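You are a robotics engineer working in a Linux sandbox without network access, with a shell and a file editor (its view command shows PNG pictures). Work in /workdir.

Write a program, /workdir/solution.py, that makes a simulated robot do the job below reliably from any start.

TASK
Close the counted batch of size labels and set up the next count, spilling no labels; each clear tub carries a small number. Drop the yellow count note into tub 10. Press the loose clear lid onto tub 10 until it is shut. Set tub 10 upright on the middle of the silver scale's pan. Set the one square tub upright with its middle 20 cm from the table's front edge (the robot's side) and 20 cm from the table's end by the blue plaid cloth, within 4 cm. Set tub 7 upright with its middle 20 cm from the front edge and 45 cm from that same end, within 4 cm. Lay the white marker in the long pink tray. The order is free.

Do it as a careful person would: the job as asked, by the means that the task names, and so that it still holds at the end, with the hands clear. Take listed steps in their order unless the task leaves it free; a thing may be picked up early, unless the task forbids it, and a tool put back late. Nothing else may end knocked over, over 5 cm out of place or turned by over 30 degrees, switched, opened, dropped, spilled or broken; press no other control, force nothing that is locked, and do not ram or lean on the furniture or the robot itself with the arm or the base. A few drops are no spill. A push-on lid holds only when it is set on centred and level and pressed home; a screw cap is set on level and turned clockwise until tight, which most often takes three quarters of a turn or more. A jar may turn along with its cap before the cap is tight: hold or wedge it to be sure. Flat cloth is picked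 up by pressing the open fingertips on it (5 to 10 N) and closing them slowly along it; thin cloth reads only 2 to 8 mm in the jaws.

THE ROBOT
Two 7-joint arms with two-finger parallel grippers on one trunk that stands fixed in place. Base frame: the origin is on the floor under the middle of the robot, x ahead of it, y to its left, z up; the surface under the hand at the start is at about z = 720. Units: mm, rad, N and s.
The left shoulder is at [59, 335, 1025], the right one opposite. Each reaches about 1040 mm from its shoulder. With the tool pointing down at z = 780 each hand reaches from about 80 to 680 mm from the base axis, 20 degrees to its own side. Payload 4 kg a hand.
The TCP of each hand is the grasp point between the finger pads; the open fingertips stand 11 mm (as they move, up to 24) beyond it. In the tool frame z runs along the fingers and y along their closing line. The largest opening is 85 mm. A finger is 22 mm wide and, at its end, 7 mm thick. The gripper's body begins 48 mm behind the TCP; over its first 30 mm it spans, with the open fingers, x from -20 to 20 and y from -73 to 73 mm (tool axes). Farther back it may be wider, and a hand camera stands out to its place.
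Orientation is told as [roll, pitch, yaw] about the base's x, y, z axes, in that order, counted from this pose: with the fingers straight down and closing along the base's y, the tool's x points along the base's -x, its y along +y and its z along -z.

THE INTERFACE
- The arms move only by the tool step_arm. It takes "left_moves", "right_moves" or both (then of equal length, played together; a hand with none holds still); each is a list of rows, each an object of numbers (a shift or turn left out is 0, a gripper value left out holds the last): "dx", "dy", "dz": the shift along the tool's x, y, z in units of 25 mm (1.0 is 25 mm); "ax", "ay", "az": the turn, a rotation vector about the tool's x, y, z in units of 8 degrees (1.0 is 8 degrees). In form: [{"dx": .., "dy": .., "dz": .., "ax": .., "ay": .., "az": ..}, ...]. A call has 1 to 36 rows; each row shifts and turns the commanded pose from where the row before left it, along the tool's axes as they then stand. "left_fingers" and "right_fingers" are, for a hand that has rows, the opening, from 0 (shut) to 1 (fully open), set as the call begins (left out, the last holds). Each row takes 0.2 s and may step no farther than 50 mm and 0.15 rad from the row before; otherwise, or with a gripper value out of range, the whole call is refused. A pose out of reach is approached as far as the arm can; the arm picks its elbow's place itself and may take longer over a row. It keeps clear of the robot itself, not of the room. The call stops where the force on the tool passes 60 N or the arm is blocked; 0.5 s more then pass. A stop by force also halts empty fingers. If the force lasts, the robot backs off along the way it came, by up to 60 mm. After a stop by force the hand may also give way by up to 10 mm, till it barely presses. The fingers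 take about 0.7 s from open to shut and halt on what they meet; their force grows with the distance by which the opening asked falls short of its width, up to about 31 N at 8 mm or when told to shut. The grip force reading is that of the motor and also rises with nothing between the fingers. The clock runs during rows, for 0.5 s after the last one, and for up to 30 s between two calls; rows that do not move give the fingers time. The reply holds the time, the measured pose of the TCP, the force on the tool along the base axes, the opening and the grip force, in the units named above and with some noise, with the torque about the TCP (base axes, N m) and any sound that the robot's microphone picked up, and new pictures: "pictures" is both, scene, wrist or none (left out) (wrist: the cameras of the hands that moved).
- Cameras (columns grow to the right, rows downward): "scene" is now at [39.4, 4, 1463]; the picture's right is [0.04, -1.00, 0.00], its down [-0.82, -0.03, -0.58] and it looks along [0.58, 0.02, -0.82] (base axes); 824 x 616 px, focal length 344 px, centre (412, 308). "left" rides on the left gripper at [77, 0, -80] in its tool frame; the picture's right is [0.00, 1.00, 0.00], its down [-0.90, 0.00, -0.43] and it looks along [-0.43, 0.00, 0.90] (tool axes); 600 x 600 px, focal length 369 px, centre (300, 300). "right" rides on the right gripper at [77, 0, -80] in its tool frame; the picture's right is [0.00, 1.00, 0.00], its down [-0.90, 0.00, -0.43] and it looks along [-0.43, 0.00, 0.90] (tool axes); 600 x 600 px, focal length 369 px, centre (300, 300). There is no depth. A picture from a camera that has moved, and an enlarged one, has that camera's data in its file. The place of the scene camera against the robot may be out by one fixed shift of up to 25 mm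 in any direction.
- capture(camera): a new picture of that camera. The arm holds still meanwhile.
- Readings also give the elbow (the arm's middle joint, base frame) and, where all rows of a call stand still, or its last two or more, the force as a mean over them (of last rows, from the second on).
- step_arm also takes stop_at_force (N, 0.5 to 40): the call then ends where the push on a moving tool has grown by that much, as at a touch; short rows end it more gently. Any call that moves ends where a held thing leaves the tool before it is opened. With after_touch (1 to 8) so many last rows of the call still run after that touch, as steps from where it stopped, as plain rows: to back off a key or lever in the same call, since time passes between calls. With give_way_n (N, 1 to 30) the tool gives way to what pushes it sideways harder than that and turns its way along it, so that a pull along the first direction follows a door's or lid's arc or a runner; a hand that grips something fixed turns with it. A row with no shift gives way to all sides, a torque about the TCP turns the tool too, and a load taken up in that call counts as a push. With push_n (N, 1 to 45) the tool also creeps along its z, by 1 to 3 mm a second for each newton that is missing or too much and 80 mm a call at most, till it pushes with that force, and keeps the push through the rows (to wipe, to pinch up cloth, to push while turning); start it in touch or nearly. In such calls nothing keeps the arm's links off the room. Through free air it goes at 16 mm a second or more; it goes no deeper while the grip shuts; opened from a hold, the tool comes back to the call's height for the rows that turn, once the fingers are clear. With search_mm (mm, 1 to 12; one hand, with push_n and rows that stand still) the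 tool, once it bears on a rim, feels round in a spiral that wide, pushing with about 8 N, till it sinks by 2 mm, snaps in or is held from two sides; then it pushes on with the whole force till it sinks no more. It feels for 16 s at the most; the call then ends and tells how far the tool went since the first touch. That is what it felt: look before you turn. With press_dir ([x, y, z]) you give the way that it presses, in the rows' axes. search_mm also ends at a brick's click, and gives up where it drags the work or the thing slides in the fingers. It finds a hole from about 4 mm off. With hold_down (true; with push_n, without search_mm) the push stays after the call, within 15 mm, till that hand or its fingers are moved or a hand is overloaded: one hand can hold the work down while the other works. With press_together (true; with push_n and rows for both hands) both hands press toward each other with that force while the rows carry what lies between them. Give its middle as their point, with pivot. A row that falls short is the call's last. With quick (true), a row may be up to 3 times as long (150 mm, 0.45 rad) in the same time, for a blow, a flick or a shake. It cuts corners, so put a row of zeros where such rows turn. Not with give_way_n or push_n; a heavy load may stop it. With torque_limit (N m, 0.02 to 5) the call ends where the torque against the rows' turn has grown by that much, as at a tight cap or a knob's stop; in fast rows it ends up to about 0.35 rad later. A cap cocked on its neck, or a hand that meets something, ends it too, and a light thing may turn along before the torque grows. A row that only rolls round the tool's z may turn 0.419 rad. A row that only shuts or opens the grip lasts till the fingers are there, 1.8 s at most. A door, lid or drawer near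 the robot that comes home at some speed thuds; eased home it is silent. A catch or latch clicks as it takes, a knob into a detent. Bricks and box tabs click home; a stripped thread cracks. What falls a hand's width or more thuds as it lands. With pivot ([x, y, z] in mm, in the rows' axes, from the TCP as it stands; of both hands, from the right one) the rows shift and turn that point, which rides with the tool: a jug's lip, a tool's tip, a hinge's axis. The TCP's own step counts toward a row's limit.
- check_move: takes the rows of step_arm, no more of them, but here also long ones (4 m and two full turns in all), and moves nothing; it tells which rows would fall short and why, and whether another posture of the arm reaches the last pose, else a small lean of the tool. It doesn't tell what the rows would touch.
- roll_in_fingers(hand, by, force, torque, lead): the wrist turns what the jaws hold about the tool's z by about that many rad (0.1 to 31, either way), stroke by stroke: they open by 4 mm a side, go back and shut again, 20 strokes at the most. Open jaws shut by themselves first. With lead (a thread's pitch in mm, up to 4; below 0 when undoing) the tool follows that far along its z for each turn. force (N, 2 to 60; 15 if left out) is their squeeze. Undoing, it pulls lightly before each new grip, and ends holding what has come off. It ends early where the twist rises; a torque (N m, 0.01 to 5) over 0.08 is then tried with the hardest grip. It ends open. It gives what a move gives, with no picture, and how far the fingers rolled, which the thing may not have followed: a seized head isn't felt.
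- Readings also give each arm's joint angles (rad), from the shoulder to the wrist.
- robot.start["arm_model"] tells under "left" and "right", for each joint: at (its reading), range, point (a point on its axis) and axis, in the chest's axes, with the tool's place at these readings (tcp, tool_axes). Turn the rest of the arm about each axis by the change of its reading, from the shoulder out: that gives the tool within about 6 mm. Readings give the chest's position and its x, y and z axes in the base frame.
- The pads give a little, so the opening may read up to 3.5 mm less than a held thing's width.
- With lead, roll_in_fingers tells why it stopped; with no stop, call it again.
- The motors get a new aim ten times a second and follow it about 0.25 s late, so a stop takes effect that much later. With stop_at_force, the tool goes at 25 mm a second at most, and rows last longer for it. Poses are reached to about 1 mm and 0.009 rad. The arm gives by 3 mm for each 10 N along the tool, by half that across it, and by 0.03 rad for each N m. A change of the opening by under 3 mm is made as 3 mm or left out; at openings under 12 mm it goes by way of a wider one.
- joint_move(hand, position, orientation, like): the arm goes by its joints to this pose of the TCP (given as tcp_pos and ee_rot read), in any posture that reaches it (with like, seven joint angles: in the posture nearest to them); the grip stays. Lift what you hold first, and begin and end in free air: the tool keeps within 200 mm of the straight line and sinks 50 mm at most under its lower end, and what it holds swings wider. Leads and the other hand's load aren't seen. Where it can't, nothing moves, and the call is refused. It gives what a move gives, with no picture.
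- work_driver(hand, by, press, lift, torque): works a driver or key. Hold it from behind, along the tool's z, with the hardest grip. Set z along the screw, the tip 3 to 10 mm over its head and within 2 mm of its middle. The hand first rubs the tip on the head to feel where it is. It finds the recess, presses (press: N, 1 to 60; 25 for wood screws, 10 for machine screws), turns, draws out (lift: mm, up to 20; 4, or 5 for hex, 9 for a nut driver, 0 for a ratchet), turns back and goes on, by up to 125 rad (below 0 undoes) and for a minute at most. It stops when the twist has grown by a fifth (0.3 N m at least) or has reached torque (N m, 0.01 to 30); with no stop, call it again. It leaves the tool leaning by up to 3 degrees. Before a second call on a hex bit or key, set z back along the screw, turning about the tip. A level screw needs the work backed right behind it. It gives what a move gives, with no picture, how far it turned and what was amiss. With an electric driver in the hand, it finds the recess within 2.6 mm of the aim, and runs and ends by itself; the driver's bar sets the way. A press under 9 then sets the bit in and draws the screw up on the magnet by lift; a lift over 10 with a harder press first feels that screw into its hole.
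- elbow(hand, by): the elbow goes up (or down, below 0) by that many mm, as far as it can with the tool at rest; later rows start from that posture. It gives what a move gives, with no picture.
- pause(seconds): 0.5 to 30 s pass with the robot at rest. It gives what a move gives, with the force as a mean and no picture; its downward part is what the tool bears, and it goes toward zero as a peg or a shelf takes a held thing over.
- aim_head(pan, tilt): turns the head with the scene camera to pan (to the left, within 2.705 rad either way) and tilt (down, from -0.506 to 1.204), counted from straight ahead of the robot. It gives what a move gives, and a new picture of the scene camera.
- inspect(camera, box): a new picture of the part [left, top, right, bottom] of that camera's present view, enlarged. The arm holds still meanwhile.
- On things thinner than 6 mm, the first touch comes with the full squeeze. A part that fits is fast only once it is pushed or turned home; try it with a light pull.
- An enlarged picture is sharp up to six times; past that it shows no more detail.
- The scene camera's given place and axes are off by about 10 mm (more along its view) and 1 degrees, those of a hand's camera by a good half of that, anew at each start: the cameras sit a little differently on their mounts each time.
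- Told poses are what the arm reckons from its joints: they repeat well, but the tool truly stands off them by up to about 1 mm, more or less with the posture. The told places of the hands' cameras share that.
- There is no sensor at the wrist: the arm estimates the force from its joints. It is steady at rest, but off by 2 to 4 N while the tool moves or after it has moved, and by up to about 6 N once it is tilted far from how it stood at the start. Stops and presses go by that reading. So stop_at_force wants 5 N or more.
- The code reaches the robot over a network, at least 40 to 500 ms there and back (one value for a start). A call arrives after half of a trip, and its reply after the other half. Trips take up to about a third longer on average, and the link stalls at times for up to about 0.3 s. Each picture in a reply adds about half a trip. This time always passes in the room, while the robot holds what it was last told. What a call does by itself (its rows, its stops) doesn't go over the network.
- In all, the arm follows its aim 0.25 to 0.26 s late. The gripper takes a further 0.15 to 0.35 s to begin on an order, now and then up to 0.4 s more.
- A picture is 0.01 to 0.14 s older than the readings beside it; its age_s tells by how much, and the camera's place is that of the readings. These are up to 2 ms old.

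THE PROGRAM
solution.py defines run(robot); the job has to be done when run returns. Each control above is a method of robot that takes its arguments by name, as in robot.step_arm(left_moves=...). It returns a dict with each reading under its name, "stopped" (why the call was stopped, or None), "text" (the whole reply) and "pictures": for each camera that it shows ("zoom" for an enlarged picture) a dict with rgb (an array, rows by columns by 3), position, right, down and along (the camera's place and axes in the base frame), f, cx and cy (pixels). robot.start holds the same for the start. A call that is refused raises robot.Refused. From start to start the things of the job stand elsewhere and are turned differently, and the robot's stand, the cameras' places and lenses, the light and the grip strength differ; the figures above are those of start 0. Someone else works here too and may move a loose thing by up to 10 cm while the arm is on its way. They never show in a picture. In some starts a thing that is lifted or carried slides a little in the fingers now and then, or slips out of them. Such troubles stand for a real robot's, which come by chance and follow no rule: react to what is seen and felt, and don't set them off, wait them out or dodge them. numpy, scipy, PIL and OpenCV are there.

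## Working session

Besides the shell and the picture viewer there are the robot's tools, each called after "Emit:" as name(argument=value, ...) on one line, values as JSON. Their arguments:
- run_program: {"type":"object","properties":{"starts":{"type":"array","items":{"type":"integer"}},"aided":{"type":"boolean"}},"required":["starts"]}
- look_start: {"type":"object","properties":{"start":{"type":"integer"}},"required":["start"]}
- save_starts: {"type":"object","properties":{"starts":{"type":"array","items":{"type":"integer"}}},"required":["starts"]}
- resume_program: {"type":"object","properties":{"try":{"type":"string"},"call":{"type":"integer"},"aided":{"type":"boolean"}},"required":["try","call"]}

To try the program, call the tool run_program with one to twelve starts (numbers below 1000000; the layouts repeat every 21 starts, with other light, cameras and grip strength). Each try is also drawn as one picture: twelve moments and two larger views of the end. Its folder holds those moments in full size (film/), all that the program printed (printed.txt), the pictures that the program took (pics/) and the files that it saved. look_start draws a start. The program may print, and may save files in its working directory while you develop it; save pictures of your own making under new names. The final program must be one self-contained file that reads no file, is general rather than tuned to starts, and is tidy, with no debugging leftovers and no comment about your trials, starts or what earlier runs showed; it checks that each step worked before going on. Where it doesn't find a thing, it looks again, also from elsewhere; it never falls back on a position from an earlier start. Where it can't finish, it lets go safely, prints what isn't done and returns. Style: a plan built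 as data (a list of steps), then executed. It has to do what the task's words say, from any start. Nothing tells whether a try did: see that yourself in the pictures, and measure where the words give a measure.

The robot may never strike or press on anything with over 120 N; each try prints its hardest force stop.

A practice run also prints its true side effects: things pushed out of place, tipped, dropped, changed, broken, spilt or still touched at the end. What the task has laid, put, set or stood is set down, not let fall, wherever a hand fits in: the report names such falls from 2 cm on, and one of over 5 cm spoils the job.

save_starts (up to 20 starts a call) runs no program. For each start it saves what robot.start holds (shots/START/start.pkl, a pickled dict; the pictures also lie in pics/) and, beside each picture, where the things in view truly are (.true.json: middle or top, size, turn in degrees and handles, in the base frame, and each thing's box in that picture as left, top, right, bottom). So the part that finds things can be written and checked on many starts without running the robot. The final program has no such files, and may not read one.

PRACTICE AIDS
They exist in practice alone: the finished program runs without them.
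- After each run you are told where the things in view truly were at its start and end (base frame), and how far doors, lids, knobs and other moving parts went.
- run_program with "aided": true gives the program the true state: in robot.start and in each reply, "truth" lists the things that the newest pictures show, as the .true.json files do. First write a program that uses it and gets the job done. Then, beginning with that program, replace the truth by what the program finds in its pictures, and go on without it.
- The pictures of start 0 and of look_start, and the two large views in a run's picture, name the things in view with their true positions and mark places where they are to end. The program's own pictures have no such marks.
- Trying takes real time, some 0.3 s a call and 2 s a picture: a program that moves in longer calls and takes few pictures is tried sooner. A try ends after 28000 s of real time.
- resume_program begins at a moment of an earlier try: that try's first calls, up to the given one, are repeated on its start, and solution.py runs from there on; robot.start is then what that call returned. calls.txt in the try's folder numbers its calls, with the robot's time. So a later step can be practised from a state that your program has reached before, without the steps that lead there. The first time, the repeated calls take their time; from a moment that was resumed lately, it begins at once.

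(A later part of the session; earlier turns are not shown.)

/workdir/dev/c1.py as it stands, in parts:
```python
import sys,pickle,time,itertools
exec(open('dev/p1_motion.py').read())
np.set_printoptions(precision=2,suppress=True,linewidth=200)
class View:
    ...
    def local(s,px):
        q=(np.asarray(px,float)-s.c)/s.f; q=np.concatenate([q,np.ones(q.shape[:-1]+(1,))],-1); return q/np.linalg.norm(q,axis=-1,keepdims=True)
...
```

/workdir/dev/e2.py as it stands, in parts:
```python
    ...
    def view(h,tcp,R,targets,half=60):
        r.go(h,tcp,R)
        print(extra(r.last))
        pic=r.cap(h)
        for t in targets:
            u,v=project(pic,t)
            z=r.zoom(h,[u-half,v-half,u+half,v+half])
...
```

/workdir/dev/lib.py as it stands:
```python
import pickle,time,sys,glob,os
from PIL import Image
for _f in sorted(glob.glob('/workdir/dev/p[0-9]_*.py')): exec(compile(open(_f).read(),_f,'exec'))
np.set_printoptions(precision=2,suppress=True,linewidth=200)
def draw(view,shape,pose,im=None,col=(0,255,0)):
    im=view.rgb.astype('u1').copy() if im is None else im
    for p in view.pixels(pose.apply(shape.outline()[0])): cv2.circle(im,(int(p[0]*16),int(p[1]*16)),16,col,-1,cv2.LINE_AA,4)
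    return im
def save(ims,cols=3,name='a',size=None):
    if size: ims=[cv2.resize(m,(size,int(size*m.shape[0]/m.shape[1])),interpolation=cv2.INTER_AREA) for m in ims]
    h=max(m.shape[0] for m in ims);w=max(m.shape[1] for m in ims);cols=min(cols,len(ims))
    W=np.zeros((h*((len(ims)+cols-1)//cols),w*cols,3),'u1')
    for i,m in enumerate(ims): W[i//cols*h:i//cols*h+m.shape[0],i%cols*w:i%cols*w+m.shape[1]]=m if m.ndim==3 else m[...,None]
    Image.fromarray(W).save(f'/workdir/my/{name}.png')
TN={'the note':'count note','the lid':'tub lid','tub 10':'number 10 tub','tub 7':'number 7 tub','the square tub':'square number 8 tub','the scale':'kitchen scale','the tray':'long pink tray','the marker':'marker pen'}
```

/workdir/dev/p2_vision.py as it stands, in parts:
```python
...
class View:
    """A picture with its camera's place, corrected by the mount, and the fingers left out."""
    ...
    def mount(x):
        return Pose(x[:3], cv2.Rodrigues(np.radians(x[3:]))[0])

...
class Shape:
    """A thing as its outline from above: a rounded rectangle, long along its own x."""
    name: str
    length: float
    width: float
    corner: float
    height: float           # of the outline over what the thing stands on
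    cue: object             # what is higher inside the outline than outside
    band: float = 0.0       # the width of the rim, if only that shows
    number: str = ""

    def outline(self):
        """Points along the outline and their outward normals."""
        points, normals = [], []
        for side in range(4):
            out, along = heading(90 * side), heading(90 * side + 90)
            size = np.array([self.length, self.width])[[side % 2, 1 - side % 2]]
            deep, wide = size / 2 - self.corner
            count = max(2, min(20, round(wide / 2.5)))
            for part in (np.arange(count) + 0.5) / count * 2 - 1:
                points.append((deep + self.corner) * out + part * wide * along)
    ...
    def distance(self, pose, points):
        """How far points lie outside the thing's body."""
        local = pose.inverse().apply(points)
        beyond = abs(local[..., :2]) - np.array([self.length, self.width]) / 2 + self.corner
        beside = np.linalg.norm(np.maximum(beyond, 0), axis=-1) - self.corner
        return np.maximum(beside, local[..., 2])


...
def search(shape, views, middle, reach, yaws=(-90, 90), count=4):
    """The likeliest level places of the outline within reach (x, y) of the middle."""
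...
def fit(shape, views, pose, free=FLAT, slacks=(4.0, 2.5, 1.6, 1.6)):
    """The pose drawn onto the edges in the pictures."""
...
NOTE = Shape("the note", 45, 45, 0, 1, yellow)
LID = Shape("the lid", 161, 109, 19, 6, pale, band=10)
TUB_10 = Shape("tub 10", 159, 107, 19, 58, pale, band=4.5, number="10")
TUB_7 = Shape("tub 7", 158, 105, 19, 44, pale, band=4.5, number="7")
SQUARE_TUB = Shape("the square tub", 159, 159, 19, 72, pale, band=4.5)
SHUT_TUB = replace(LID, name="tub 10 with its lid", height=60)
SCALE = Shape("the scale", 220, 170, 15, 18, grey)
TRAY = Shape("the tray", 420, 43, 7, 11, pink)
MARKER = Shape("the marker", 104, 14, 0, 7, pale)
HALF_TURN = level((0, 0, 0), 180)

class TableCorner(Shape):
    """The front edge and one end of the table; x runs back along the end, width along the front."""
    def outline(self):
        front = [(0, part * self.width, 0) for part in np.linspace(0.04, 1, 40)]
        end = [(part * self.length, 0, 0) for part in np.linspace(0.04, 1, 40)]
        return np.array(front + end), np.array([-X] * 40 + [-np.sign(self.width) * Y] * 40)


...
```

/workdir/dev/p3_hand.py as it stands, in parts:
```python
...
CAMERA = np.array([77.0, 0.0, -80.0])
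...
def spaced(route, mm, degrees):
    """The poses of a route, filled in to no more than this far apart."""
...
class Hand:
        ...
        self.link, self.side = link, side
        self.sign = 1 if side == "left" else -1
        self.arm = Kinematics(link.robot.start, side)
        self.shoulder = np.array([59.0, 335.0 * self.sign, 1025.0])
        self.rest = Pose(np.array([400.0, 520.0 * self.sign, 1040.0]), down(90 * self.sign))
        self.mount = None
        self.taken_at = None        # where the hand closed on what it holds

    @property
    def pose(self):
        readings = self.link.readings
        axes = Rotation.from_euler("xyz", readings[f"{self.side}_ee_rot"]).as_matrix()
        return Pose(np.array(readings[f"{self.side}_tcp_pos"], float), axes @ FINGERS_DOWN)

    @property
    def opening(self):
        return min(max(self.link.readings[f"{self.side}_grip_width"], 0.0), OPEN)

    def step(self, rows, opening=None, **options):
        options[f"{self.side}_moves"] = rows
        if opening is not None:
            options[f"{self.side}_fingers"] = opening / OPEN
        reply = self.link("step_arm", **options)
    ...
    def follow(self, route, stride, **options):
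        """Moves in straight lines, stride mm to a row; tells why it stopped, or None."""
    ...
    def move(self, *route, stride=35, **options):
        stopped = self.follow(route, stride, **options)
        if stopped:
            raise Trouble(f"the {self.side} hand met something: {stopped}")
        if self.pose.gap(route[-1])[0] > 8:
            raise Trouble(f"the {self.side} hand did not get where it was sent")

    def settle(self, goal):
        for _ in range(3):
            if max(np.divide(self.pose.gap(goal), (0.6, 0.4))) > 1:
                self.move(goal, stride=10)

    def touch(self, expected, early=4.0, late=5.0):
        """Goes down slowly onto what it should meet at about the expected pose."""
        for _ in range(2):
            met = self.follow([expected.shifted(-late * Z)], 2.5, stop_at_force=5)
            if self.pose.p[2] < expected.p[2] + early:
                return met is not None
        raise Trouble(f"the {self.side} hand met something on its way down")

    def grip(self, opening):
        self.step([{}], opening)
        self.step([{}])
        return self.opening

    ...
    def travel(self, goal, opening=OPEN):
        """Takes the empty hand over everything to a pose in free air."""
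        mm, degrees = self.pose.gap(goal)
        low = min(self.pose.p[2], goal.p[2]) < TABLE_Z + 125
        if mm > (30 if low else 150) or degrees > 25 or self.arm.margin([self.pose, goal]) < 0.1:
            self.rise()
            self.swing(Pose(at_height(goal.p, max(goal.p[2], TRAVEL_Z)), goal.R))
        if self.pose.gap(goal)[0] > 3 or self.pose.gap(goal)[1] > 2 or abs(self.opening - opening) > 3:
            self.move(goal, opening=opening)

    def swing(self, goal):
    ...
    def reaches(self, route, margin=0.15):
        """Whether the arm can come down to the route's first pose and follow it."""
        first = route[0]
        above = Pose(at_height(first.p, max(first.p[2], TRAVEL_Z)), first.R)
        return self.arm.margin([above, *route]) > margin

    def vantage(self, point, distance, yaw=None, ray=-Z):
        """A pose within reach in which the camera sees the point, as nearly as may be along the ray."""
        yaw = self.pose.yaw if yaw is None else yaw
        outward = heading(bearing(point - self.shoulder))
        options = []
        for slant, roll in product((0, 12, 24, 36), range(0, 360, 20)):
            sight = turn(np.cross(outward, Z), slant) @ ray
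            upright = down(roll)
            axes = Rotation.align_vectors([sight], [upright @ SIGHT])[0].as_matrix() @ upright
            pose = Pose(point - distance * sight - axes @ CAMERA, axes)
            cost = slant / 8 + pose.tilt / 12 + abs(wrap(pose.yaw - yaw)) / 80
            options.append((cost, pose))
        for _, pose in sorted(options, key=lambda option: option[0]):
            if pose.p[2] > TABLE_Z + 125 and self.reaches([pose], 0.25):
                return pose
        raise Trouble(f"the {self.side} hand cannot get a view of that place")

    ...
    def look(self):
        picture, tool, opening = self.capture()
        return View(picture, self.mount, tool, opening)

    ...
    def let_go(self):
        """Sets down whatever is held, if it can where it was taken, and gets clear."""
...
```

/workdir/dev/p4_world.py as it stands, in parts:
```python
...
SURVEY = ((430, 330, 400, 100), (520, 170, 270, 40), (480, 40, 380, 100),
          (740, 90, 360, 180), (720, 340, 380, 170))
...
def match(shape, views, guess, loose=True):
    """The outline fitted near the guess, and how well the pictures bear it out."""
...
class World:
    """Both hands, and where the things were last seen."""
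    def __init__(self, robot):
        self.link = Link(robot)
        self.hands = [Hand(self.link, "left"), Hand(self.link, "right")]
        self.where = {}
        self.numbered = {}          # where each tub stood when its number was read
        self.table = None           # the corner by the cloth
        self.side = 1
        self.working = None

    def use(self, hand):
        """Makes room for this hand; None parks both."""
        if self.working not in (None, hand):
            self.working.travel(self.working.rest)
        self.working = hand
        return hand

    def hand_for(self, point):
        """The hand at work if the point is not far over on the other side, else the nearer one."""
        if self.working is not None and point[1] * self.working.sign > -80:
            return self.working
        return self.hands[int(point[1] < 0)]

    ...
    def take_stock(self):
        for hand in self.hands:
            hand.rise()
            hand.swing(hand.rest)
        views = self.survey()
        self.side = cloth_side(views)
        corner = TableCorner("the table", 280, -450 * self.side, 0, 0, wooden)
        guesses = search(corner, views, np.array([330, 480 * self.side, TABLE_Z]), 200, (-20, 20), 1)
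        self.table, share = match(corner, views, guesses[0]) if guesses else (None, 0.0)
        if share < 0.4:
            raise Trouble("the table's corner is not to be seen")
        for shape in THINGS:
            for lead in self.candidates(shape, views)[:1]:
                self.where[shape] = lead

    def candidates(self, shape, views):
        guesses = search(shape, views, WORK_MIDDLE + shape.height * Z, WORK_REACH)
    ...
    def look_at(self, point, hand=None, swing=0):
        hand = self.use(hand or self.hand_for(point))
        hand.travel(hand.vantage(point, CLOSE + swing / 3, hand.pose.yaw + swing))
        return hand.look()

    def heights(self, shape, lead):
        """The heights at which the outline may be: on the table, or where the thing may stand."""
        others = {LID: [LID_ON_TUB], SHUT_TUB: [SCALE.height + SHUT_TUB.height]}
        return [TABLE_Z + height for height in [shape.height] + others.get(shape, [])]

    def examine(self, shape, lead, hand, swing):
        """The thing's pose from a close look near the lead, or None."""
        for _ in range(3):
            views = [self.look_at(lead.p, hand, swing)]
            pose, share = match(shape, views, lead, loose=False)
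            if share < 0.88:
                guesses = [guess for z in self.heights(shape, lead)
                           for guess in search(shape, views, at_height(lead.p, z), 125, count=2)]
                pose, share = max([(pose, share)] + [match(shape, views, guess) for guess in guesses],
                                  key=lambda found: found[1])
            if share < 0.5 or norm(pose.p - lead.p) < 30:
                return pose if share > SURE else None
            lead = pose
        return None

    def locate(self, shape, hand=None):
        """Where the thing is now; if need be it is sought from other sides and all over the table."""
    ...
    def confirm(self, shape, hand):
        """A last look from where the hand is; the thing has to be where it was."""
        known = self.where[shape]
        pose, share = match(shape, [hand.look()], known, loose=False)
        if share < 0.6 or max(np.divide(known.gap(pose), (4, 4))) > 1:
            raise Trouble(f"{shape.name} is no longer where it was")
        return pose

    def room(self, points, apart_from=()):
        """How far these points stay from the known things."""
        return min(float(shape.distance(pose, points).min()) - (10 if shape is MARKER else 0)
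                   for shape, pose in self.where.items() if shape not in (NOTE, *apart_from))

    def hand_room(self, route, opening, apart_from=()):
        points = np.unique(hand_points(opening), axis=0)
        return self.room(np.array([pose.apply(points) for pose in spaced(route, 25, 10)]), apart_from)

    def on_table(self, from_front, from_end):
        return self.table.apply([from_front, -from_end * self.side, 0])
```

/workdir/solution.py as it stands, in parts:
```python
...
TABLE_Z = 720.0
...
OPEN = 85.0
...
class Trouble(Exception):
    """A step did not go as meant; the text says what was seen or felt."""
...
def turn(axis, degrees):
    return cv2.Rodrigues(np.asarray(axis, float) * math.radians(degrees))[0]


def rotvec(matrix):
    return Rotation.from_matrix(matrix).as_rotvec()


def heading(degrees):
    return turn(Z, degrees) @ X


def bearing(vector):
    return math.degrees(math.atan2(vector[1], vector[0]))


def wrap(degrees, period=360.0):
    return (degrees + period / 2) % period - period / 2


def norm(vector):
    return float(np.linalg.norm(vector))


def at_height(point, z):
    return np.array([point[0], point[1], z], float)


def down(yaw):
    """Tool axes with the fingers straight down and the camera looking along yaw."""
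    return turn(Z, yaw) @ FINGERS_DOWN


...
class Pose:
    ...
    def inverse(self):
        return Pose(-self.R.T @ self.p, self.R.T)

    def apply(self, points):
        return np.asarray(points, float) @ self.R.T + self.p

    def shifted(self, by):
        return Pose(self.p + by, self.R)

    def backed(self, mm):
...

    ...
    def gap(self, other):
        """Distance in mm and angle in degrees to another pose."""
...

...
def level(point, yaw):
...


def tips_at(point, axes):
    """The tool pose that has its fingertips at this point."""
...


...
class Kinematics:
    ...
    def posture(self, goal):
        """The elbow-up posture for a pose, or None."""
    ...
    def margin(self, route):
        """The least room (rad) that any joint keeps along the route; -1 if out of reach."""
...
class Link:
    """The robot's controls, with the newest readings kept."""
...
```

```bash
cd /workdir; python3 - <<'EOF'
s=open('dev/p2_vision.py').read()
s=s.replace('''    number: str = ""

''','''    number: str = ""
    beyond: tuple = (0.0, 0.0)      # how far the body stands past the outline's ends, and over it

''')
s=s.replace('''        beyond = abs(local[..., :2]) - np.array([self.length, self.width]) / 2 + self.corner
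        beside = np.linalg.norm(np.maximum(beyond, 0), axis=-1) - self.corner
        return np.maximum(beside, local[..., 2])
''','''        core = np.array([self.length / 2 + self.beyond[0], self.width / 2]) - self.corner
        beside = np.linalg.norm(np.maximum(abs(local[..., :2]) - core, 0), axis=-1) - self.corner
        return np.maximum(beside, local[..., 2] - self.beyond[1])

    def underside(self):
        body = replace(self, length=self.length + 2 * self.beyond[0])
        return body.outline()[0] - self.height * Z
''')
s=s.replace('104, 14, 0, 7, pale)','104, 14, 0, 7, pale, beyond=(26, 7))')
s=s.replace('HALF_TURN = ','LID_ON_TUB = 61.0           # the top of the loose lid over the table\nHALF_TURN = ')
open('dev/p2_vision.py','w').write(s)
s=open('dev/p4_world.py').read()
s=s.replace(" - (10 if shape is MARKER else 0)","")
s=s.replace('''        self.table = None           # the corner by the cloth
''','''        self.corner = None          # the table's corner by the cloth, and its pose
        self.table = None
''')
s=s.replace('''        corner = TableCorner("the table", 280, -450 * self.side, 0, 0, wooden)
        guesses = search(corner, views, np.array([330, 480 * self.side, TABLE_Z]), 200, (-20, 20), 1)
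        self.table, share = match(corner, views, guesses[0]) if guesses else (None, 0.0)
''','''        self.corner = TableCorner("the table", 280, -450 * self.side, 0, 0, wooden)
        guesses = search(self.corner, views, np.array([330, 480 * self.side, TABLE_Z]), 200, (-20, 20))
        self.table, share = match(self.corner, views, guesses[0]) if guesses else (None, 0.0)
''')
open('dev/p4_world.py','w').write(s)
s=open('dev/p3_hand.py').read()
a=s.index("    def touch(self"); b=s.index("    def grip(self")
s=s[:a]+'''    def lower(self, goal, early):
        """Goes slowly down to the goal, or to a touch that comes at most this early; tells which."""
        for _ in range(2):
            touched = self.follow([goal], 2.5, stop_at_force=5) is not None
            if self.pose.p[2] < goal.p[2] + early:
                return touched
        raise Trouble(f"the {self.side} hand met something on its way down")

    def feel(self, expected):
        """Brings the fingertips onto the surface that they should meet at about this pose."""
        self.move(expected.shifted(6 * Z), stride=10, stop_at_force=8)
        if not self.lower(expected.shifted(-6 * Z), early=10):
            raise Trouble(f"the {self.side} hand felt nothing under its fingers")

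'''+s[b:]
s=s.replace('''        if self.pose.gap(goal)[0] > 3 or self.pose.gap(goal)[1] > 2 or abs(self.opening - opening) > 3:
            self.move(goal, opening=opening)
''','''        if self.taken_at is None and abs(self.opening - opening) > 3:
            self.step([{}], opening)
        if max(np.divide(self.pose.gap(goal), (3, 2))) > 1:
            self.move(goal)
''').replace("Takes the empty hand over everything to a pose in free air.","Takes the hand over everything to a pose in free air; what it holds, it keeps.")
open('dev/p3_hand.py','w').write(s)
EOF
cat > dev/p5_job.py <<'EOF'


# ---------------------------------------------------------------- taking and setting down

HOVER = 110.0


@dataclass
class Grip:
    hold: Pose              # the tool in the thing's frame
    opening: float          # with which the jaws come up to the thing
    widths: tuple           # what they read once they have it
    cost: float
    feel: bool = False      # the fingertips first feel for the surface under them


def wall_grips(shape, pose):
    """An open tub is pinched by the middle of a wall, best the one toward the robot."""
    for side, flip, lean in product(range(4), (90, -90), (0, -12, 12, -25, 25)):
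        out = heading(90 * side)
        half = (shape.length, shape.width)[side % 2] / 2 - 3.5
        axes = turn(np.cross(Z, out), 11) @ turn(out, lean) @ down(90 * side + flip)
        cost = abs(lean) / 15 + half / 40 + 3 * (pose.R @ out)[0]
        yield Grip(tips_at(half * out + 20 * axes[:, 2], axes), 28, (3, 11), cost)


def rim_grips(shape, pose):
    """The lid, and the tub under it, are pinched by the lid's raised rim, best a long side."""
    for side, flip in product(range(4), (90, -90)):
        half = (shape.length, shape.width)[side % 2] / 2 - 5
        hold = tips_at(half * heading(90 * side) - 5.3 * Z, down(90 * side + flip))
        yield Grip(hold, 26, (8, 15), half / 8, feel=True)


def barrel_grips(shape, pose):
    """The marker is taken across its barrel, with the fingertips just clear of the table."""
    for flip, roll, lean in product((0, 180), (0, -8, 8, -15, 15), (0, -12, 12, -22, 22, -32, 32)):
        axes = turn(X, roll) @ turn(Y, lean) @ down(flip)
        lowest = abs(axes[2, :2]) @ (11, 19)
        tips = 8 * X + axes[:, 2] * (shape.height - 1.5 - lowest) / -axes[2, 2]
        yield Grip(tips_at(tips, axes), 24, (9.5, 17), abs(roll) / 6 + abs(lean) / 18)


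GRIPS = {TUB_7: wall_grips, SQUARE_TUB: wall_grips, LID: rim_grips, SHUT_TUB: rim_grips,
         MARKER: barrel_grips}


def way_over(world, shape, goal):
    """The thing's way from over its place to over the goal, as low as what stands between allows.

    It is first drawn toward the table's front, out from among its neighbours."""
    start, underside = world.where[shape], shape.underside()
    front = -world.table.R[:, 0]
    pull = min(150.0, (goal.p - start.p) @ front)
    ways = [[start, start.shifted(pull * front), goal]] * int(pull > 30) + [[start, goal]]
    lowest = max(start.p[2] + 18, goal.p[2] + 10)
    for z, way in product(np.arange(lowest, lowest + 90, 6), ways):
        route = [level(at_height(pose.p, z), pose.yaw) for pose in way]
        if world.room(np.array([pose.apply(underside) for pose in spaced(route, 12, 8)]), [shape]) > 8:
            return route
    raise Trouble(f"there is no free way for {shape.name}")


def choose_grip(world, shape, goals, onto=()):
    """The easiest hand, grip and goal, such that the arm reaches and the hand hits nothing."""
    start = world.where[shape]
    ways = [way_over(world, shape, goal) for goal in goals]
    options = []
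    for hand, grip, k in product(world.hands, GRIPS[shape](shape, start), range(len(goals))):
        stretch = sum(norm((pose @ grip.hold).p - hand.shoulder) for pose in (start, goals[k]))
        cost = grip.cost + stretch / 400 + abs(wrap(goals[k].yaw - start.yaw)) / 90 + k / 20
        options.append((cost, hand, grip, k))
    options.sort(key=lambda option: option[0])
    for least_room, (_, hand, grip, k) in product((8, 1), options):
        route = [pose @ grip.hold for pose in (start, *ways[k], goals[k])]
        route = [route[0].backed(HOVER), *route, route[-1].backed(60)]
        if hand.reaches(route) and world.hand_room(route, grip.opening, [shape, *onto]) > least_room:
            return hand, grip, goals[k]
    raise Trouble(f"no hand gets at {shape.name}")


def pick(world, shape, hand, grip):
    """Closes the hand on the thing; gives the tool's pose in the thing's frame."""
    world.use(hand).travel((world.where[shape] @ grip.hold).backed(HOVER), grip.opening)
    pose = world.confirm(shape, hand)
    grasp = pose @ grip.hold
    hand.move(grasp.backed(35))
    if grip.feel:
        hand.feel(grasp)
        hand.move(hand.pose.backed(0.7))
    else:
        hand.move(grasp, stride=10, stop_at_force=8)
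    hold = pose.inverse() @ hand.pose
    width = hand.grip(0)
    if not grip.widths[0] < width < grip.widths[1]:
        raise Trouble(f"the jaws read {width:.1f} mm on {shape.name}")
    hand.taken_at = hand.pose
    return hold


def carry(world, shape, hand, grip, hold, goal):
    route = [pose @ hold for pose in way_over(world, shape, goal)]
    hand.move(route[0], stride=8)
    hand.move(*route[1:], stride=20)
    if not grip.widths[0] < hand.opening < grip.widths[1]:
        hand.taken_at = None
        raise Trouble(f"{shape.name} is no longer in the jaws")


def release(hand, opening):
    hand.taken_at = None
    hand.grip(opening)
    hand.move(hand.pose.backed(30), stride=10)


def transfer(world, shape, goals, onto=()):
    """Brings a thing, just seen, to the easiest of these poses that is free."""
    goals = [goal for goal in goals if world.room(goal.apply(shape.underside()), [shape, *onto]) > 3]
    if not goals:
        raise Trouble(f"the place for {shape.name} is taken")
    hand, grip, goal = choose_grip(world, shape, goals, onto)
    hold = pick(world, shape, hand, grip)
    carry(world, shape, hand, grip, hold, goal)
    world.where[shape] = goal
    hand.move((goal @ hold).shifted(10 * Z), stride=10)
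    hand.lower(goal @ hold, early=10)
    release(hand, 19 if shape is MARKER else grip.opening)
    if shape in world.numbered:
        world.numbered[shape] = goal.p


def stands_at(pose, point, mm):
    return norm((pose.p - point)[:2]) < mm and abs(pose.p[2] - point[2]) < 6 and pose.tilt < 4


# ---------------------------------------------------------------- the note

NOTE_INSET = 6.0            # the note's middle lies this far inside the table's end to be pinched


def note_pinch(world, table, point):
    """The way in for a hand that pinches the note where it overhangs the table's end."""
    out = world.side * table.R[:, 1]
    axes = turn(np.cross(Z, out), 62) @ down(table.yaw + 180)
    pinch = tips_at(at_height(point + (3 - (point - table.p) @ out) * out, TABLE_Z + 2), axes)
    return [pinch.backed(40).shifted(70 * Z), pinch.backed(40), pinch]


def slide_note(world, hand):
    """Slides the note under shut fingertips until it overhangs the table's end."""
    note, table = world.where[NOTE], world.table
    for from_front, yaw in product((100, 140, 180, 220, 60), (180, 135, 90, 225, 45)):
        goal = level(world.on_table(from_front, NOTE_INSET) + Z,
                     note.yaw + wrap(table.yaw - note.yaw, 90))
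        end = tips_at(world.on_table(from_front, NOTE_INSET + 8), down(table.yaw + yaw * world.side))
        route = [(note @ goal.inverse() @ end).backed(HOVER), note @ goal.inverse() @ end, end]
        if (hand.reaches(note_pinch(world, table, goal.p)) and hand.reaches(route)
                and world.hand_room(route, 0) > 5):
            break
    else:
        raise Trouble("the note has no free way to the table's end")
    hand.travel(route[0], 0)
    start = world.confirm(NOTE, hand) @ goal.inverse() @ end
    hand.move(start.backed(15))
    hand.feel(start)
    world.where[NOTE] = goal
    hand.follow([Pose(at_height(end.p, hand.pose.p[2]), end.R)], 15, push_n=4)
    hand.move(hand.pose.backed(30), stride=10)


def take_note(world, hand):
    for _ in range(3):
        note = world.locate(NOTE, hand)
        table = fit(world.corner, [world.last_view], world.table)
        inset = world.side * (table.p - note.p) @ table.R[:, 1]
        route = note_pinch(world, table, note.p)
        if inset < NOTE_INSET + 4 and abs(wrap(note.yaw - table.yaw, 90)) < 15 and hand.reaches(route):
            break
        slide_note(world, hand)
    else:
        raise Trouble("the note does not slide to the table's end")
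    hand.travel(route[0].shifted(60 * Z), 30)
    hand.move(*route[:2])
    hand.move(route[2], stride=10, stop_at_force=8)
    width = hand.grip(0)
    if not 0.5 < width < 5:
        raise Trouble(f"the jaws read {width:.1f} mm on the note")
    inward = -world.side * table.R[:, 1]
    hand.taken_at = route[2].shifted(100 * inward + 15 * Z)
    hand.move(route[2].shifted(15 * Z), stride=10)
    hand.move(route[2].shifted(100 * inward + 60 * Z), stride=20)
    hand.move(Pose(at_height(note.p + 130 * inward, TABLE_Z + 130), down(table.yaw + 180)), stride=25)


def drop_note(world):
    hand = world.hands[int(world.side < 0)]
    tub = world.locate(TUB_10, hand)
    take_note(world, hand)
    for moved in (False, True):
        ways = [[hand.pose, *(Pose(tub.p + rise * Z, down(tub.yaw + yaw)) for rise in (100, 22))]
                for yaw in (0, 180, 90, 270)]
        ways.sort(key=lambda way: way[0].gap(way[1])[1])
        way = max(ways, key=lambda way: min(hand.arm.margin(way), 0.15))
        hand.move(way[1], stride=25)
        try:
            world.confirm(TUB_10, hand)
            break
        except Trouble:
            if moved:
                raise
            tub = world.locate(TUB_10, hand)
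    world.where[NOTE] = level(at_height(hand.pose.p, TABLE_Z + NOTE.height), 0)
    hand.move(way[2], stride=15, stop_at_force=8)
    if hand.opening < 0.5:
        raise Trouble("the note is no longer in the jaws")
    release(hand, 28)
    views = [world.look_at(tub.p, hand)]
    for guess in search(NOTE, views, world.where[NOTE].p, 160, (-45, 45)):
        note, share = match(NOTE, views, guess)
        if share > 0.6 and TUB_10.distance(tub, note.p) > 0:
            world.where[NOTE] = note
            raise Trouble("the note lies beside tub 10")
    del world.where[NOTE]


def note_dropped(world):
    return NOTE not in world.where


# ---------------------------------------------------------------- the lid

def lid_seats(tub):
    seat = level(at_height(tub.p, TABLE_Z + LID_ON_TUB), tub.yaw)
    return [seat, seat @ HALF_TURN]


def lid_is_seated(world):
    lid, seat = world.where[LID], lid_seats(world.where[TUB_10])[0]
    return stands_at(lid, seat.p, 3.5) and abs(wrap(lid.yaw - seat.yaw, 180)) < 3


def set_lid_on(world):
    """Lays the lid on tub 10, after a look that shows both the held lid and the tub's rim."""
    hand, grip, seat = choose_grip(world, LID, lid_seats(world.where[TUB_10]), [TUB_10])
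    hold = pick(world, LID, hand, grip)
    aside = 23 * hold.R[:, 0] + 22 * heading(bearing(hold.p)) + 35 * Z
    carry(world, LID, hand, grip, hold, seat @ Pose(aside, np.eye(3)))
    views = [hand.look()]
    expected = hand.pose @ hold.inverse()
    lid = fit(LID, views, expected)
    tub, share = match(TUB_10, views, world.where[TUB_10], loose=False)
    if support(LID, views, lid)[0] < 0.6:
        raise Trouble("the lid has shifted in the fingers")
    if share < 0.6:
        raise Trouble("tub 10 is no longer where it was")
    world.where[TUB_10] = tub
    seat = min(lid_seats(tub), key=lambda pose: pose.gap(lid)[1])
    landing = seat @ lid.inverse() @ hand.pose
    hand.move(landing.shifted(25 * Z), landing.shifted(10 * Z), stride=10)
    hand.settle(landing.shifted(10 * Z))
    world.where[LID] = seat
    hand.lower(landing.shifted(1.5 * Z), early=4)
    release(hand, 24)


def press_lid(world):
    """Presses the middle of the lid till it is heard to snap."""
    lid = world.where[LID]
    hand = world.use(world.hand_for(lid.p))
    presses = [tips_at(lid.p - 5.3 * Z, down(hand.pose.yaw + yaw)) for yaw in (0, 45, -45, 90, -90, 180)]
    press = max(presses, key=lambda pose: hand.reaches([pose]))
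    hand.travel(press.backed(HOVER), 0)
    world.confirm(LID, hand)
    hand.move(press.backed(15))
    hand.feel(press)
    for force in (15, 30, 38):
        snapped = "snap" in hand.step([{}] * 5, push_n=force)["text"]
        if snapped:
            break
    hand.move(hand.pose.backed(30), stride=10)
    if not snapped:
        raise Trouble("the lid did not snap")
    world.where[SHUT_TUB] = level(at_height(lid.p, TABLE_Z + SHUT_TUB.height), lid.yaw)
    del world.where[LID], world.where[TUB_10]


def shut_tub(world):
    lid = world.locate(LID)
    if lid.p[2] < TABLE_Z + 30:
        world.locate(TUB_10)
    set_lid_on(world)
    world.locate(LID)
    if not lid_is_seated(world):
        raise Trouble("the lid lies off the tub's rim")
    press_lid(world)


def tub_is_shut(world):
    return SHUT_TUB in world.where


# ---------------------------------------------------------------- the other steps

def pan_middle(world):
    return world.where[SCALE].apply([-18, 0, SHUT_TUB.height])


def weigh_tub(world):
    goals = [level(pan_middle(world), world.where[SCALE].yaw + yaw) for yaw in (0, 180, 90, 270)]
    transfer(world, SHUT_TUB, goals, [SCALE])


def tub_is_on_scale(world):
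    world.locate(SCALE)
    return stands_at(world.locate(SHUT_TUB), pan_middle(world), 10)


def set_tub(world, shape, from_front, from_end):
    point = world.on_table(from_front, from_end) + shape.height * Z
    transfer(world, shape, [level(point, world.where[shape].yaw + yaw) for yaw in (0, 30, -30)])


def tub_is_set(world, shape, from_front, from_end):
    return stands_at(world.locate(shape), world.on_table(from_front, from_end) + shape.height * Z, 18)


def lay_marker(world):
    tray = world.where[TRAY]
    goals = [tray @ level((along, 0, 0), yaw) for along in (0, 45, -45, 90, -90) for yaw in (0, 180)]
    transfer(world, MARKER, goals, [TRAY])


def marker_is_in_tray(world):
    tray = world.locate(TRAY)
    marker = tray.inverse() @ world.locate(MARKER)
    return bool(np.all(abs(marker.apply([[-52, 0, 0], [77, 0, 0]])[:, :2]) < (205, 13)))


# ---------------------------------------------------------------- the plan

@dataclass
class Step:
    words: str
    act: object
    check: object           # looks, and tells whether the step's aim holds
    arguments: tuple = ()
    needs: object = None    # the act of a step that has to be done before


PLAN = [
    Step("drop the note into tub 10", drop_note, note_dropped),
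    Step("press the lid onto tub 10", shut_tub, tub_is_shut, needs=drop_note),
    Step("set tub 10 on the scale", weigh_tub, tub_is_on_scale, needs=shut_tub),
    Step("set the square tub in its place", set_tub, tub_is_set, (SQUARE_TUB, 200, 200)),
    Step("set tub 7 in its place", set_tub, tub_is_set, (TUB_7, 200, 450)),
    Step("lay the marker in the tray", lay_marker, marker_is_in_tray),
]
TRIES = 5


def attempt(world, words, task):
    """What the task gives; after a trouble the hand lets go and None is given."""
    for action in (task, lambda: world.working and world.working.let_go()):
        try:
            result = action()
            return result if action is task else None
        except (Trouble, world.link.robot.Refused) as trouble:
            print(f"{words}: {trouble}")
    return None


def perform(world, step):
    for tries in range(TRIES + 1):
        holds = attempt(world, step.words, lambda: bool(step.check(world, *step.arguments)))
        if holds:
            return True
        if holds is not None and tries < TRIES:
            attempt(world, step.words, lambda: step.act(world, *step.arguments))
    return False


def run(robot):
    world = World(robot)
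    undone = list(PLAN)
    if any(attempt(world, "look over the table", world.take_stock) for _ in range(3)):
        for _ in range(2):
            undone = []
            for step in PLAN:
                if step.needs in [other.act for other in undone] or not perform(world, step):
                    undone.append(step)
    attempt(world, "take the hands away", lambda: world.use(None))
    for step in undone:
        print(f"Not done: {step.words}.")
    if not undone:
        print("All steps are done.")
EOF
python3 - <<'EOF'
s=open('/workdir/dev/p4_world.py').read()
s=s.replace('''        return hand.look()

    def heights''','''        self.last_view = hand.look()
        return self.last_view

    def heights''').replace("        self.working = None\n","        self.working = None\n        self.last_view = None\n",1)
s=s.replace('''                self.where[shape] = lead
''','''                self.where[shape] = lead
        return True
''')
s=s.replace("others = {LID: [LID_ON_TUB], SHUT_TUB: [SCALE.height + SHUT_TUB.height]}","others = {LID: [LID_ON_TUB], SHUT_TUB: [SCALE.height + SHUT_TUB.height], MARKER: [11]}").replace("def heights(self, shape, lead)","def heights(self, shape)").replace("self.heights(shape, lead)","self.heights(shape)")
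open('/workdir/dev/p4_world.py','w').write(s)
EOF
cat > dev/debug.py <<'EOF'


# ==== development only: log of calls and findings
import pickle, traceback, time as _time
np.set_printoptions(precision=1, suppress=True, linewidth=200)
_TN = {'the note':'count note','the lid':'tub lid','tub 10':'number 10 tub','tub 10 with its lid':'tub lid','tub 7':'number 7 tub','the square tub':'square number 8 tub','the scale':'kitchen scale','the tray':'long pink tray','the marker':'marker pen'}
_L = []; _V = []; _T = {}; _N = [0]; _W = []; _OUT = []
def _log(*a):
    _L.append(f"[{_N[0]}] " + " ".join(str(x) for x in a))
_print = print
def print(*a):
    _log("PRINT", *a); _print(f"[{_N[0]}]", *a)
_call = Link.__call__
def _logged(self, control, **k):
    o = _call(self, control, **k); _N[0] += 1
    if o.get('truth') is not None:
        _T.clear(); _T.update({t['name']: t for t in o['truth']})
    side = k.get('hand') or k.get('camera') or ('left' if 'left_moves' in k else 'right')
    if control in ('step_arm', 'joint_move'):
        extra = [l[:160] for l in o['text'].split('\n') if not l.startswith(('left_','right_','chest','head','time_s','pictures','left joints','right joints'))]
        opt = {a: (round(b, 2) if isinstance(b, float) else b) for a, b in k.items() if a in ('stop_at_force','push_n', side+'_fingers')}
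        _log(f"t{o['time_s']:.0f}", control[:5], side[0], len(k.get(side+'_moves', ())), opt or '', np.array(o[side+'_tcp_pos']), np.degrees(o[side+'_ee_rot']).round(), 'w', o[side+'_grip_width'], 'F', o[side+'_force'], extra or '')
    return o
Link.__call__ = _logged
_vinit = View.__init__
def _view(self, picture, mount=None, tool=None, opening=OPEN):
    _vinit(self, picture, mount, tool, opening); self.n = _N[0]
    if mount is not None and not any(v['picture'] is picture for v in _V):
        _V.append(dict(n=_N[0], picture=picture, mount=(mount.p, mount.R), tool=tool and (tool.p, tool.R), opening=opening, truth=dict(_T), fits=[]))
    self.rec = next((v for v in _V if v['picture'] is picture), None)
View.__init__ = _view
def _err(shape, pose):
    t = _T.get(_TN.get(shape.name))
    if not t: return ''
    return f"ERR {pose.p[:2] - t['centre'][:2]} {wrap(pose.yaw - 90 - (t.get('yaw') or 0), 90):.1f} truez {t['centre'][2]} tilt {t.get('tilt')}"
_support = support
def support(shape, views, pose):
    r = _support(shape, views, pose)
    if len(views) == 1:
        _log('   fit', shape.name, pose.p, f"yaw {pose.yaw:.1f} tilt {pose.tilt:.1f} s {r[0]:.2f} v {r[1]:.2f}", _err(shape, pose) if r[0] > .5 else '')
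        views[0].rec['fits'].append((shape.name, pose.p, pose.R, r))
    return r
_read = read_number
def read_number(view, frame):
    r = _read(view, frame); _log('   number', r); view.rec['fits'].append(('sticker', frame.p, frame.R, r)); return r
_stock = World.take_stock
def _stocked(self):
    _W.append(self); r = _stock(self)
    for h in self.hands: _log('mount', h.side, h.mount.p, np.degrees(rotvec(h.mount.R)))
    _log('table', self.table.p, round(self.table.yaw, 2), self.side)
    for s, p in self.where.items(): _log('survey', s.name, p.p, round(p.yaw, 1))
    return r
World.take_stock = _stocked
_perform = perform
def perform(world, step):
    _log('=====', step.words); return _perform(world, step)
_run = run
def run(robot):
    try:
        _run(robot)
    except Exception:
        print(traceback.format_exc())
    finally:
        open('log.txt', 'w').write("\n".join(_L) + "\n")
        pickle.dump(_V, open('views.pkl', 'wb'))
        _print('calls', _N[0], 'cpu', round(_time.process_time()))
EOF
cat > dev/build.sh <<'EOF'
#!/bin/sh
# build.sh [extra files...]: parts + extras -> solution.py
cd /workdir; cat dev/p[0-9]_*.py "$@" > solution.py; python3 -m pyflakes solution.py 2>/dev/null | head; python3 -c "import ast;ast.parse(open('solution.py').read())"; wc -l solution.py
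EOF
chmod +x dev/build.sh; dev/build.sh dev/debug.py
cat > dev/t1.py <<'EOF'
exec(open('dev/lib.py').read())
class R: pass
r=R(); r.start=pickle.load(open('shots/8/start.pkl','rb')); w=World(r)
for h in w.hands:
    print(h.side,'rest',h.arm.posture(h.rest),h.arm.margin([h.rest]))
    for a,b,d,y in SURVEY:
        t=time.time(); p=h.vantage(np.array([a,b*h.sign,720.]),d,y*h.sign); print(p.p,round(p.yaw),round(p.tilt),h.arm.posture(p),round(time.time()-t,2))
for pt in ((590,310,721),(490,70,778),(800,256,792),(878,-34,764),(784,58,727),(380,494,721),(330,-20,778)):
    for h in w.hands:
        try: p=h.vantage(np.array(pt,float),230,100*h.sign); print(pt,h.side,p.p,round(p.yaw),round(p.tilt),'cam',p.apply(CAMERA))
        except Trouble as e: print(pt,e)
w.table=level((380,550,720),0)
w.where={NOTE:level((590,310,721),19),LID:level((550,-70,726),0),TUB_10:level((487,70,778),9),TUB_7:level((878,-34,764),-11),SQUARE_TUB:level((800,256,792),0),SCALE:level((520,-250,738),180),TRAY:level((675,-185,731),90),MARKER:level((777,49,727),53)}
def tr(shape,goals,onto=()):
    t=time.time(); h,g,goal=choose_grip(w,shape,goals,onto); p=w.where[shape]@g.hold
    print(shape.name,h.side,p.p,round(p.yaw),'z axis',p.R[:,2],'goal',goal.p,round(goal.yaw),[q.p for q in way_over(w,shape,goal)],round(time.time()-t,2)); w.where[shape]=goal
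tr(LID,lid_seats(w.where[TUB_10]),[TUB_10]); w.where[SHUT_TUB]=w.where.pop(LID); del w.where[TUB_10]
tr(SHUT_TUB,[level(pan_middle(w),y) for y in (0,180,90,270)],[SCALE])
tr(SQUARE_TUB,[level(w.on_table(200,200)+72*Z,y) for y in (0,30,-30)])
tr(TUB_7,[level(w.on_table(200,450)+44*Z,y-11) for y in (0,30,-30)])
tr(MARKER,[w.where[TRAY]@level((a,0,0),y) for a in (0,45,-45,90,-90) for y in (0,180)],[TRAY])
EOF
python3 dev/t1.py
```

```text
1364 solution.py
left rest [-1.11  0.3  -0.79  1.62  0.22  1.31  1.86] 0.7297651966591652
[ 439.32  277.14 1022.8 ] 100 15 [-0.22  0.38 -0.76  1.61  0.46  1.44 -2.38] 0.02
[478.89 135.5  892.8 ] 40 15 [ 0.13  0.6  -0.71  1.78  0.78  1.01 -1.91] 0.02
[ 470.68  -12.86 1002.8 ] 80 15 [ 0.52  0.78 -0.7   1.01  0.63  1.7  -2.49] 0.03
[713.16 136.48 982.8 ] -60 15 [-0.04  0.92 -0.72  0.8   0.41  1.34  0.61] 0.1
[ 693.16  293.52 1002.8 ] 60 15 [-0.08  0.84 -0.67  0.89  0.74  1.52 -1.49] 0.09
right rest [-1.11  0.3  -0.79  1.62  0.22  1.31  1.86] 0.7293732237433257
[ 439.32 -277.14 1022.8 ] -100 15 [-0.22  0.38 -0.76  1.61  0.46  1.44 -2.38] 0.02
[ 478.89 -135.5   892.8 ] -40 15 [ 0.13  0.6  -0.71  1.78  0.78  1.01 -1.91] 0.02
[ 470.68   12.86 1002.8 ] -80 15 [ 0.52  0.78 -0.7   1.01  0.63  1.7  -2.49] 0.03
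[ 713.16 -136.48  982.8 ] 60 15 [-0.04  0.93 -0.72  0.8   0.41  1.35  0.61] 0.11
[ 693.16 -293.52 1002.8 ] -60 15 [-0.08  0.84 -0.67  0.89  0.74  1.52 -1.49] 0.09
(590, 310, 721) left [599.32 257.14 853.8 ] 100 15 cam [590. 310. 951.]
(590, 310, 721) right [584.26 263.21 856.25] -158 24 cam [504.08 205.63 907.07]
(490, 70, 778) left [499.32  17.14 910.8 ] 100 15 cam [ 490.   70. 1008.]
(490, 70, 778) right [480.68 122.86 910.8 ] -80 15 cam [ 490.   70. 1008.]
(800, 256, 792) left [758.89 221.5  924.8 ] 40 15 cam [ 800.  256. 1022.]
(800, 256, 792) right [706.89 226.43 896.75] -10 37 cam [ 726.86  197.67 1002.12]
(878, -34, 764) left [803.42  -4.89 882.77] -20 27 cam [834.4  -14.36 988.97]
(878, -34, 764) right [799.45 -42.63 883.46] -2 27 cam [833.12 -50.5  988.97]
(784, 58, 727) left [733.57  39.64 859.8 ] 20 15 cam [784.  58. 957.]
(784, 58, 727) right [710.36  64.61 849.67] -24 24 cam [741.96  35.21 951.97]
(380, 494, 721) left [389.32 441.14 853.8 ] 100 15 cam [380. 494. 951.]
(380, 494, 721) the right hand cannot get a view of that place
(330, -20, 778) left [371.11 -54.5  910.8 ] 140 15 cam [ 330.  -20. 1008.]
(330, -20, 778) right [303.16  26.48 910.8 ] -60 15 cam [ 330.  -20. 1008.]
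the lid left [550.  -20.5 745. ] 0 z axis [ 0.  0. -1.] goal [487.  70. 781.] 9 [array([550., -70., 797.]), array([487., -70., 797.]), array([487.,  70., 797.])] 0.04
tub 10 with its lid right [494.74  21.11 800.  ] -171 z axis [ 0.  0. -1.] goal [ 538. -250.  798.] 0 [array([487.,  70., 808.]), array([ 538., -250.,  808.])] 0.03
the square tub left [723.18 256.   796.22] 90 z axis [ 0.19 -0.   -0.98] goal [580. 350. 792.] 0 [array([800., 256., 810.]), array([650., 256., 810.]), array([580., 350., 810.])] 0.03
tub 7 right [802.81 -21.24 767.83] 84 z axis [ 0.25  0.38 -0.89] goal [580. 100. 764.] -11 [array([878., -34., 788.]), array([728., -34., 788.]), array([580., 100., 788.])] 0.32
the marker right [777.44  38.47 751.95] 44 z axis [ 0.14  0.56 -0.82] goal [ 675. -185.  731.] 90 [array([777.,  49., 751.]), array([675.,  49., 751.]), array([ 675., -185.,  751.])] 20.83
```

```bash
cd /workdir; python3 - <<'EOF'
s=open('dev/p1_motion.py').read()
s=s.replace('''    @property
    def tilt(self):''','''    @property
    def facing(self):
        """For a tool: the way that its camera looks."""
        return bearing(-self.R[:, 0])

    @property
    def tilt(self):''')
open('dev/p1_motion.py','w').write(s)
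s=open('dev/p3_hand.py').read()
s=s.replace("yaw = self.pose.yaw if yaw is None else yaw","yaw = self.pose.facing if yaw is None else yaw").replace("abs(wrap(pose.yaw - yaw))","abs(wrap(pose.facing - yaw))")
open('dev/p3_hand.py','w').write(s)
s=open('dev/p4_world.py').read()
s=s.replace("hand.pose.yaw + swing","hand.pose.facing + swing")
open('dev/p4_world.py','w').write(s)
s=open('dev/p5_job.py').read()
s=s.replace("down(hand.pose.yaw + yaw)","down(hand.pose.facing + yaw)")
s=s.replace('''        tips = 8 * X + axes[:, 2] * (shape.height - 1.5 - lowest) / -axes[2, 2]
        yield Grip(tips_at(tips, axes), 24, (9.5, 17), abs(roll) / 6 + abs(lean) / 18)''','''        tips = 8 * X + axes[:, 2] * (shape.height - lowest) / -axes[2, 2]
        yield Grip(tips_at(tips, axes), 24, (9.5, 17), abs(roll) / 7 + (lean / 18) ** 2, feel=True)''')
a=s.index("def way_over"); b=s.index("def pick(")
s=s[:a]+'''@dataclass
class Carry:
    hand: Hand
    grip: Grip
    way: list               # the thing's poses from over its place to over the goal
    goal: Pose


def ways_over(world, shape, goal):
    """Ways for the thing, each as low as what stands in between allows, with their costs.

    It is best drawn toward the table's front first, out from among its neighbours."""
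    start, underside = world.where[shape], shape.underside()
    front = -world.table.R[:, 0]
    pull = min(150.0, (goal.p - start.p) @ front)
    lowest = max(start.p[2] + 18, goal.p[2] + 10)
    for cost, via in [(2, [])] + [(0, [start.shifted(pull * front)])] * int(pull > 30):
        for z in np.arange(lowest, lowest + 90, 6):
            way = [level(at_height(pose.p, z), pose.yaw) for pose in (start, *via, goal)]
            swept = np.array([pose.apply(underside) for pose in spaced(way, 12, 8)])
            if world.room(swept, [shape]) > 8:
                yield cost + (z - lowest) / 8 + abs(wrap(goal.yaw - start.yaw)) / 90, way
                break


def plan_carry(world, shape, goals, onto=()):
    """The easiest hand, grip, way and goal, such that the arm reaches and the hand hits nothing."""
    start = world.where[shape]
    ways = [(cost, way, goal) for goal in goals for cost, way in ways_over(world, shape, goal)]
    options = []
    for hand, grip in product(world.hands, GRIPS[shape](shape, start)):
        grasp = start @ grip.hold
        if hand.reaches([grasp.backed(HOVER), grasp]):
            for cost, way, goal in ways:
                stretch = sum(norm((pose @ grip.hold).p - hand.shoulder) for pose in (start, goal))
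                options.append((grip.cost + cost + stretch / 400, Carry(hand, grip, way, goal)))
    options.sort(key=lambda option: option[0])
    for least_room, (_, plan) in product((8, 1), options):
        route = [pose @ plan.grip.hold for pose in (start, *plan.way, plan.goal)]
        route = [route[0].backed(HOVER), *route, route[-1].backed(60)]
        if (world.hand_room(route, plan.grip.opening, [shape, *onto]) > least_room
                and plan.hand.reaches(route)):
            return plan
    raise Trouble(f"no hand can bring {shape.name} to its place")


'''+s[b:]
a=s.index("def pick("); b=s.index("def release(")
s=s[:a]+'''def fetch(world, shape, plan):
    """Takes the thing and carries it along the way; gives the tool's pose in the thing's frame."""
    hand, grip = world.use(plan.hand), plan.grip
    hand.travel((world.where[shape] @ grip.hold).backed(HOVER), grip.opening)
    pose = world.confirm(shape, hand)
    grasp = pose @ grip.hold
    hand.move(grasp.backed(35))
    if grip.feel:
        hand.feel(grasp)
        hand.move(hand.pose.shifted(0.7 * Z))
    else:
        hand.move(grasp, stride=10, stop_at_force=8)
    hold = pose.inverse() @ hand.pose
    if not grip.widths[0] < hand.grip(0) < grip.widths[1]:
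        raise Trouble(f"the jaws read {hand.opening:.1f} mm on {shape.name}")
    hand.taken_at = hand.pose
    hand.move(level(at_height(pose.p, plan.way[0].p[2]), pose.yaw) @ hold, stride=8)
    hand.move(*(pose @ hold for pose in plan.way[1:]), stride=20)
    if not grip.widths[0] < hand.opening < grip.widths[1]:
        hand.taken_at = None
        raise Trouble(f"{shape.name} is no longer in the jaws")
    return hold


'''+s[b:]
s=s.replace('''    hand, grip, goal = choose_grip(world, shape, goals, onto)
    hold = pick(world, shape, hand, grip)
    carry(world, shape, hand, grip, hold, goal)
    world.where[shape] = goal
    hand.move((goal @ hold).shifted(10 * Z), stride=10)
    hand.lower(goal @ hold, early=10)
    release(hand, 19 if shape is MARKER else grip.opening)
    if shape in world.numbered:
        world.numbered[shape] = goal.p
''','''    plan = plan_carry(world, shape, goals, onto)
    landing = plan.goal @ fetch(world, shape, plan)
    plan.hand.move(landing.shifted(10 * Z), stride=10)
    plan.hand.lower(landing, early=10)
    release(plan.hand, 19 if shape is MARKER else plan.grip.opening)
    world.where[shape] = plan.goal
    if shape in world.numbered:
        world.numbered[shape] = plan.goal.p
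''')
s=s.replace('''    hand, grip, seat = choose_grip(world, LID, lid_seats(world.where[TUB_10]), [TUB_10])
    hold = pick(world, LID, hand, grip)
    aside = 23 * hold.R[:, 0] + 22 * heading(bearing(hold.p)) + 35 * Z
    carry(world, LID, hand, grip, hold, seat @ Pose(aside, np.eye(3)))
''','''    plan = plan_carry(world, LID, lid_seats(world.where[TUB_10]))
    hand, hold = plan.hand, fetch(world, LID, plan)
    aside = 23 * hold.R[:, 0] + 22 * heading(bearing(hold.p)) + 45 * Z
    hand.move(plan.goal @ hold.shifted(aside), stride=15)
''')
open('dev/p5_job.py','w').write(s)
s=open('dev/t1.py').read()
s=s.replace("h,g,goal=choose_grip(w,shape,goals,onto)","pl=plan_carry(w,shape,goals,onto); h,g,goal=pl.hand,pl.grip,pl.goal").replace("way_over(w,shape,goal)","pl.way").replace("round(p.yaw)","round(p.facing)").replace("lid_seats(w.where[TUB_10]),[TUB_10]","lid_seats(w.where[TUB_10])")
open('dev/t1.py','w').write(s)
EOF
python3 dev/t1.py | grep -v "^(" ; dev/build.sh dev/debug.py
```

```text
left rest [-1.11  0.3  -0.79  1.62  0.22  1.31  1.86] 0.7297651966591652
[ 420.68  382.86 1022.8 ] 100 15 [-1.01  0.28 -0.81  1.74 -0.06  1.22  1.63] 0.02
[561.11 204.5  892.8 ] 40 15 [-0.23  0.87 -0.73  1.27  0.32  1.31  2.  ] 0.02
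[ 470.68   92.86 1002.8 ] 100 15 [-0.18  0.45 -0.81  1.61  0.15  1.03  0.78] 0.02
[686.33  90.   982.8 ] 180 15 [ 0.14  0.84 -0.68  0.97  0.67  1.27 -0.72] 0.02
[ 669.57  358.36 1002.8 ] 160 15 [-0.48  0.69 -0.74  1.21  0.42  1.14  0.14] 0.02
right rest [-1.11  0.3  -0.79  1.62  0.22  1.31  1.86] 0.7293732237433257
[ 420.68 -382.86 1022.8 ] -100 15 [-1.01  0.28 -0.81  1.74 -0.06  1.22  1.63] 0.02
[ 561.11 -204.5   892.8 ] -40 15 [-0.23  0.87 -0.73  1.27  0.32  1.31  2.  ] 0.02
[ 470.68  -92.86 1002.8 ] -100 15 [-0.18  0.45 -0.81  1.61  0.15  1.03  0.78] 0.02
[686.33 -90.   982.8 ] 180 15 [ 0.14  0.84 -0.68  0.97  0.67  1.27 -0.72] 0.02
[ 669.57 -358.36 1002.8 ] -160 15 [-0.48  0.69 -0.74  1.21  0.42  1.14  0.14] 0.02
1376 solution.pyTraceback (most recent call last):
  File "/workdir/dev/t1.py", line 17, in <module>
    tr(LID,lid_seats(w.where[TUB_10])); w.where[SHUT_TUB]=w.where.pop(LID); del w.where[TUB_10]
    ~~^^^^^^^^^^^^^^^^^^^^^^^^^^^^^^^^
  File "/workdir/dev/t1.py", line 15, in tr
    t=time.time(); pl=plan_carry(w,shape,goals,onto); h,g,goal=pl.hand,pl.grip,pl.goal; p=w.where[shape]@g.hold
                      ~~~~~~~~~~^^^^^^^^^^^^^^^^^^^^
  File "/workdir/dev/p5_job.py", line 91, in plan_carry
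    raise Trouble(f"no hand can bring {shape.name} to its place")
Trouble: no hand can bring the lid to its place
```

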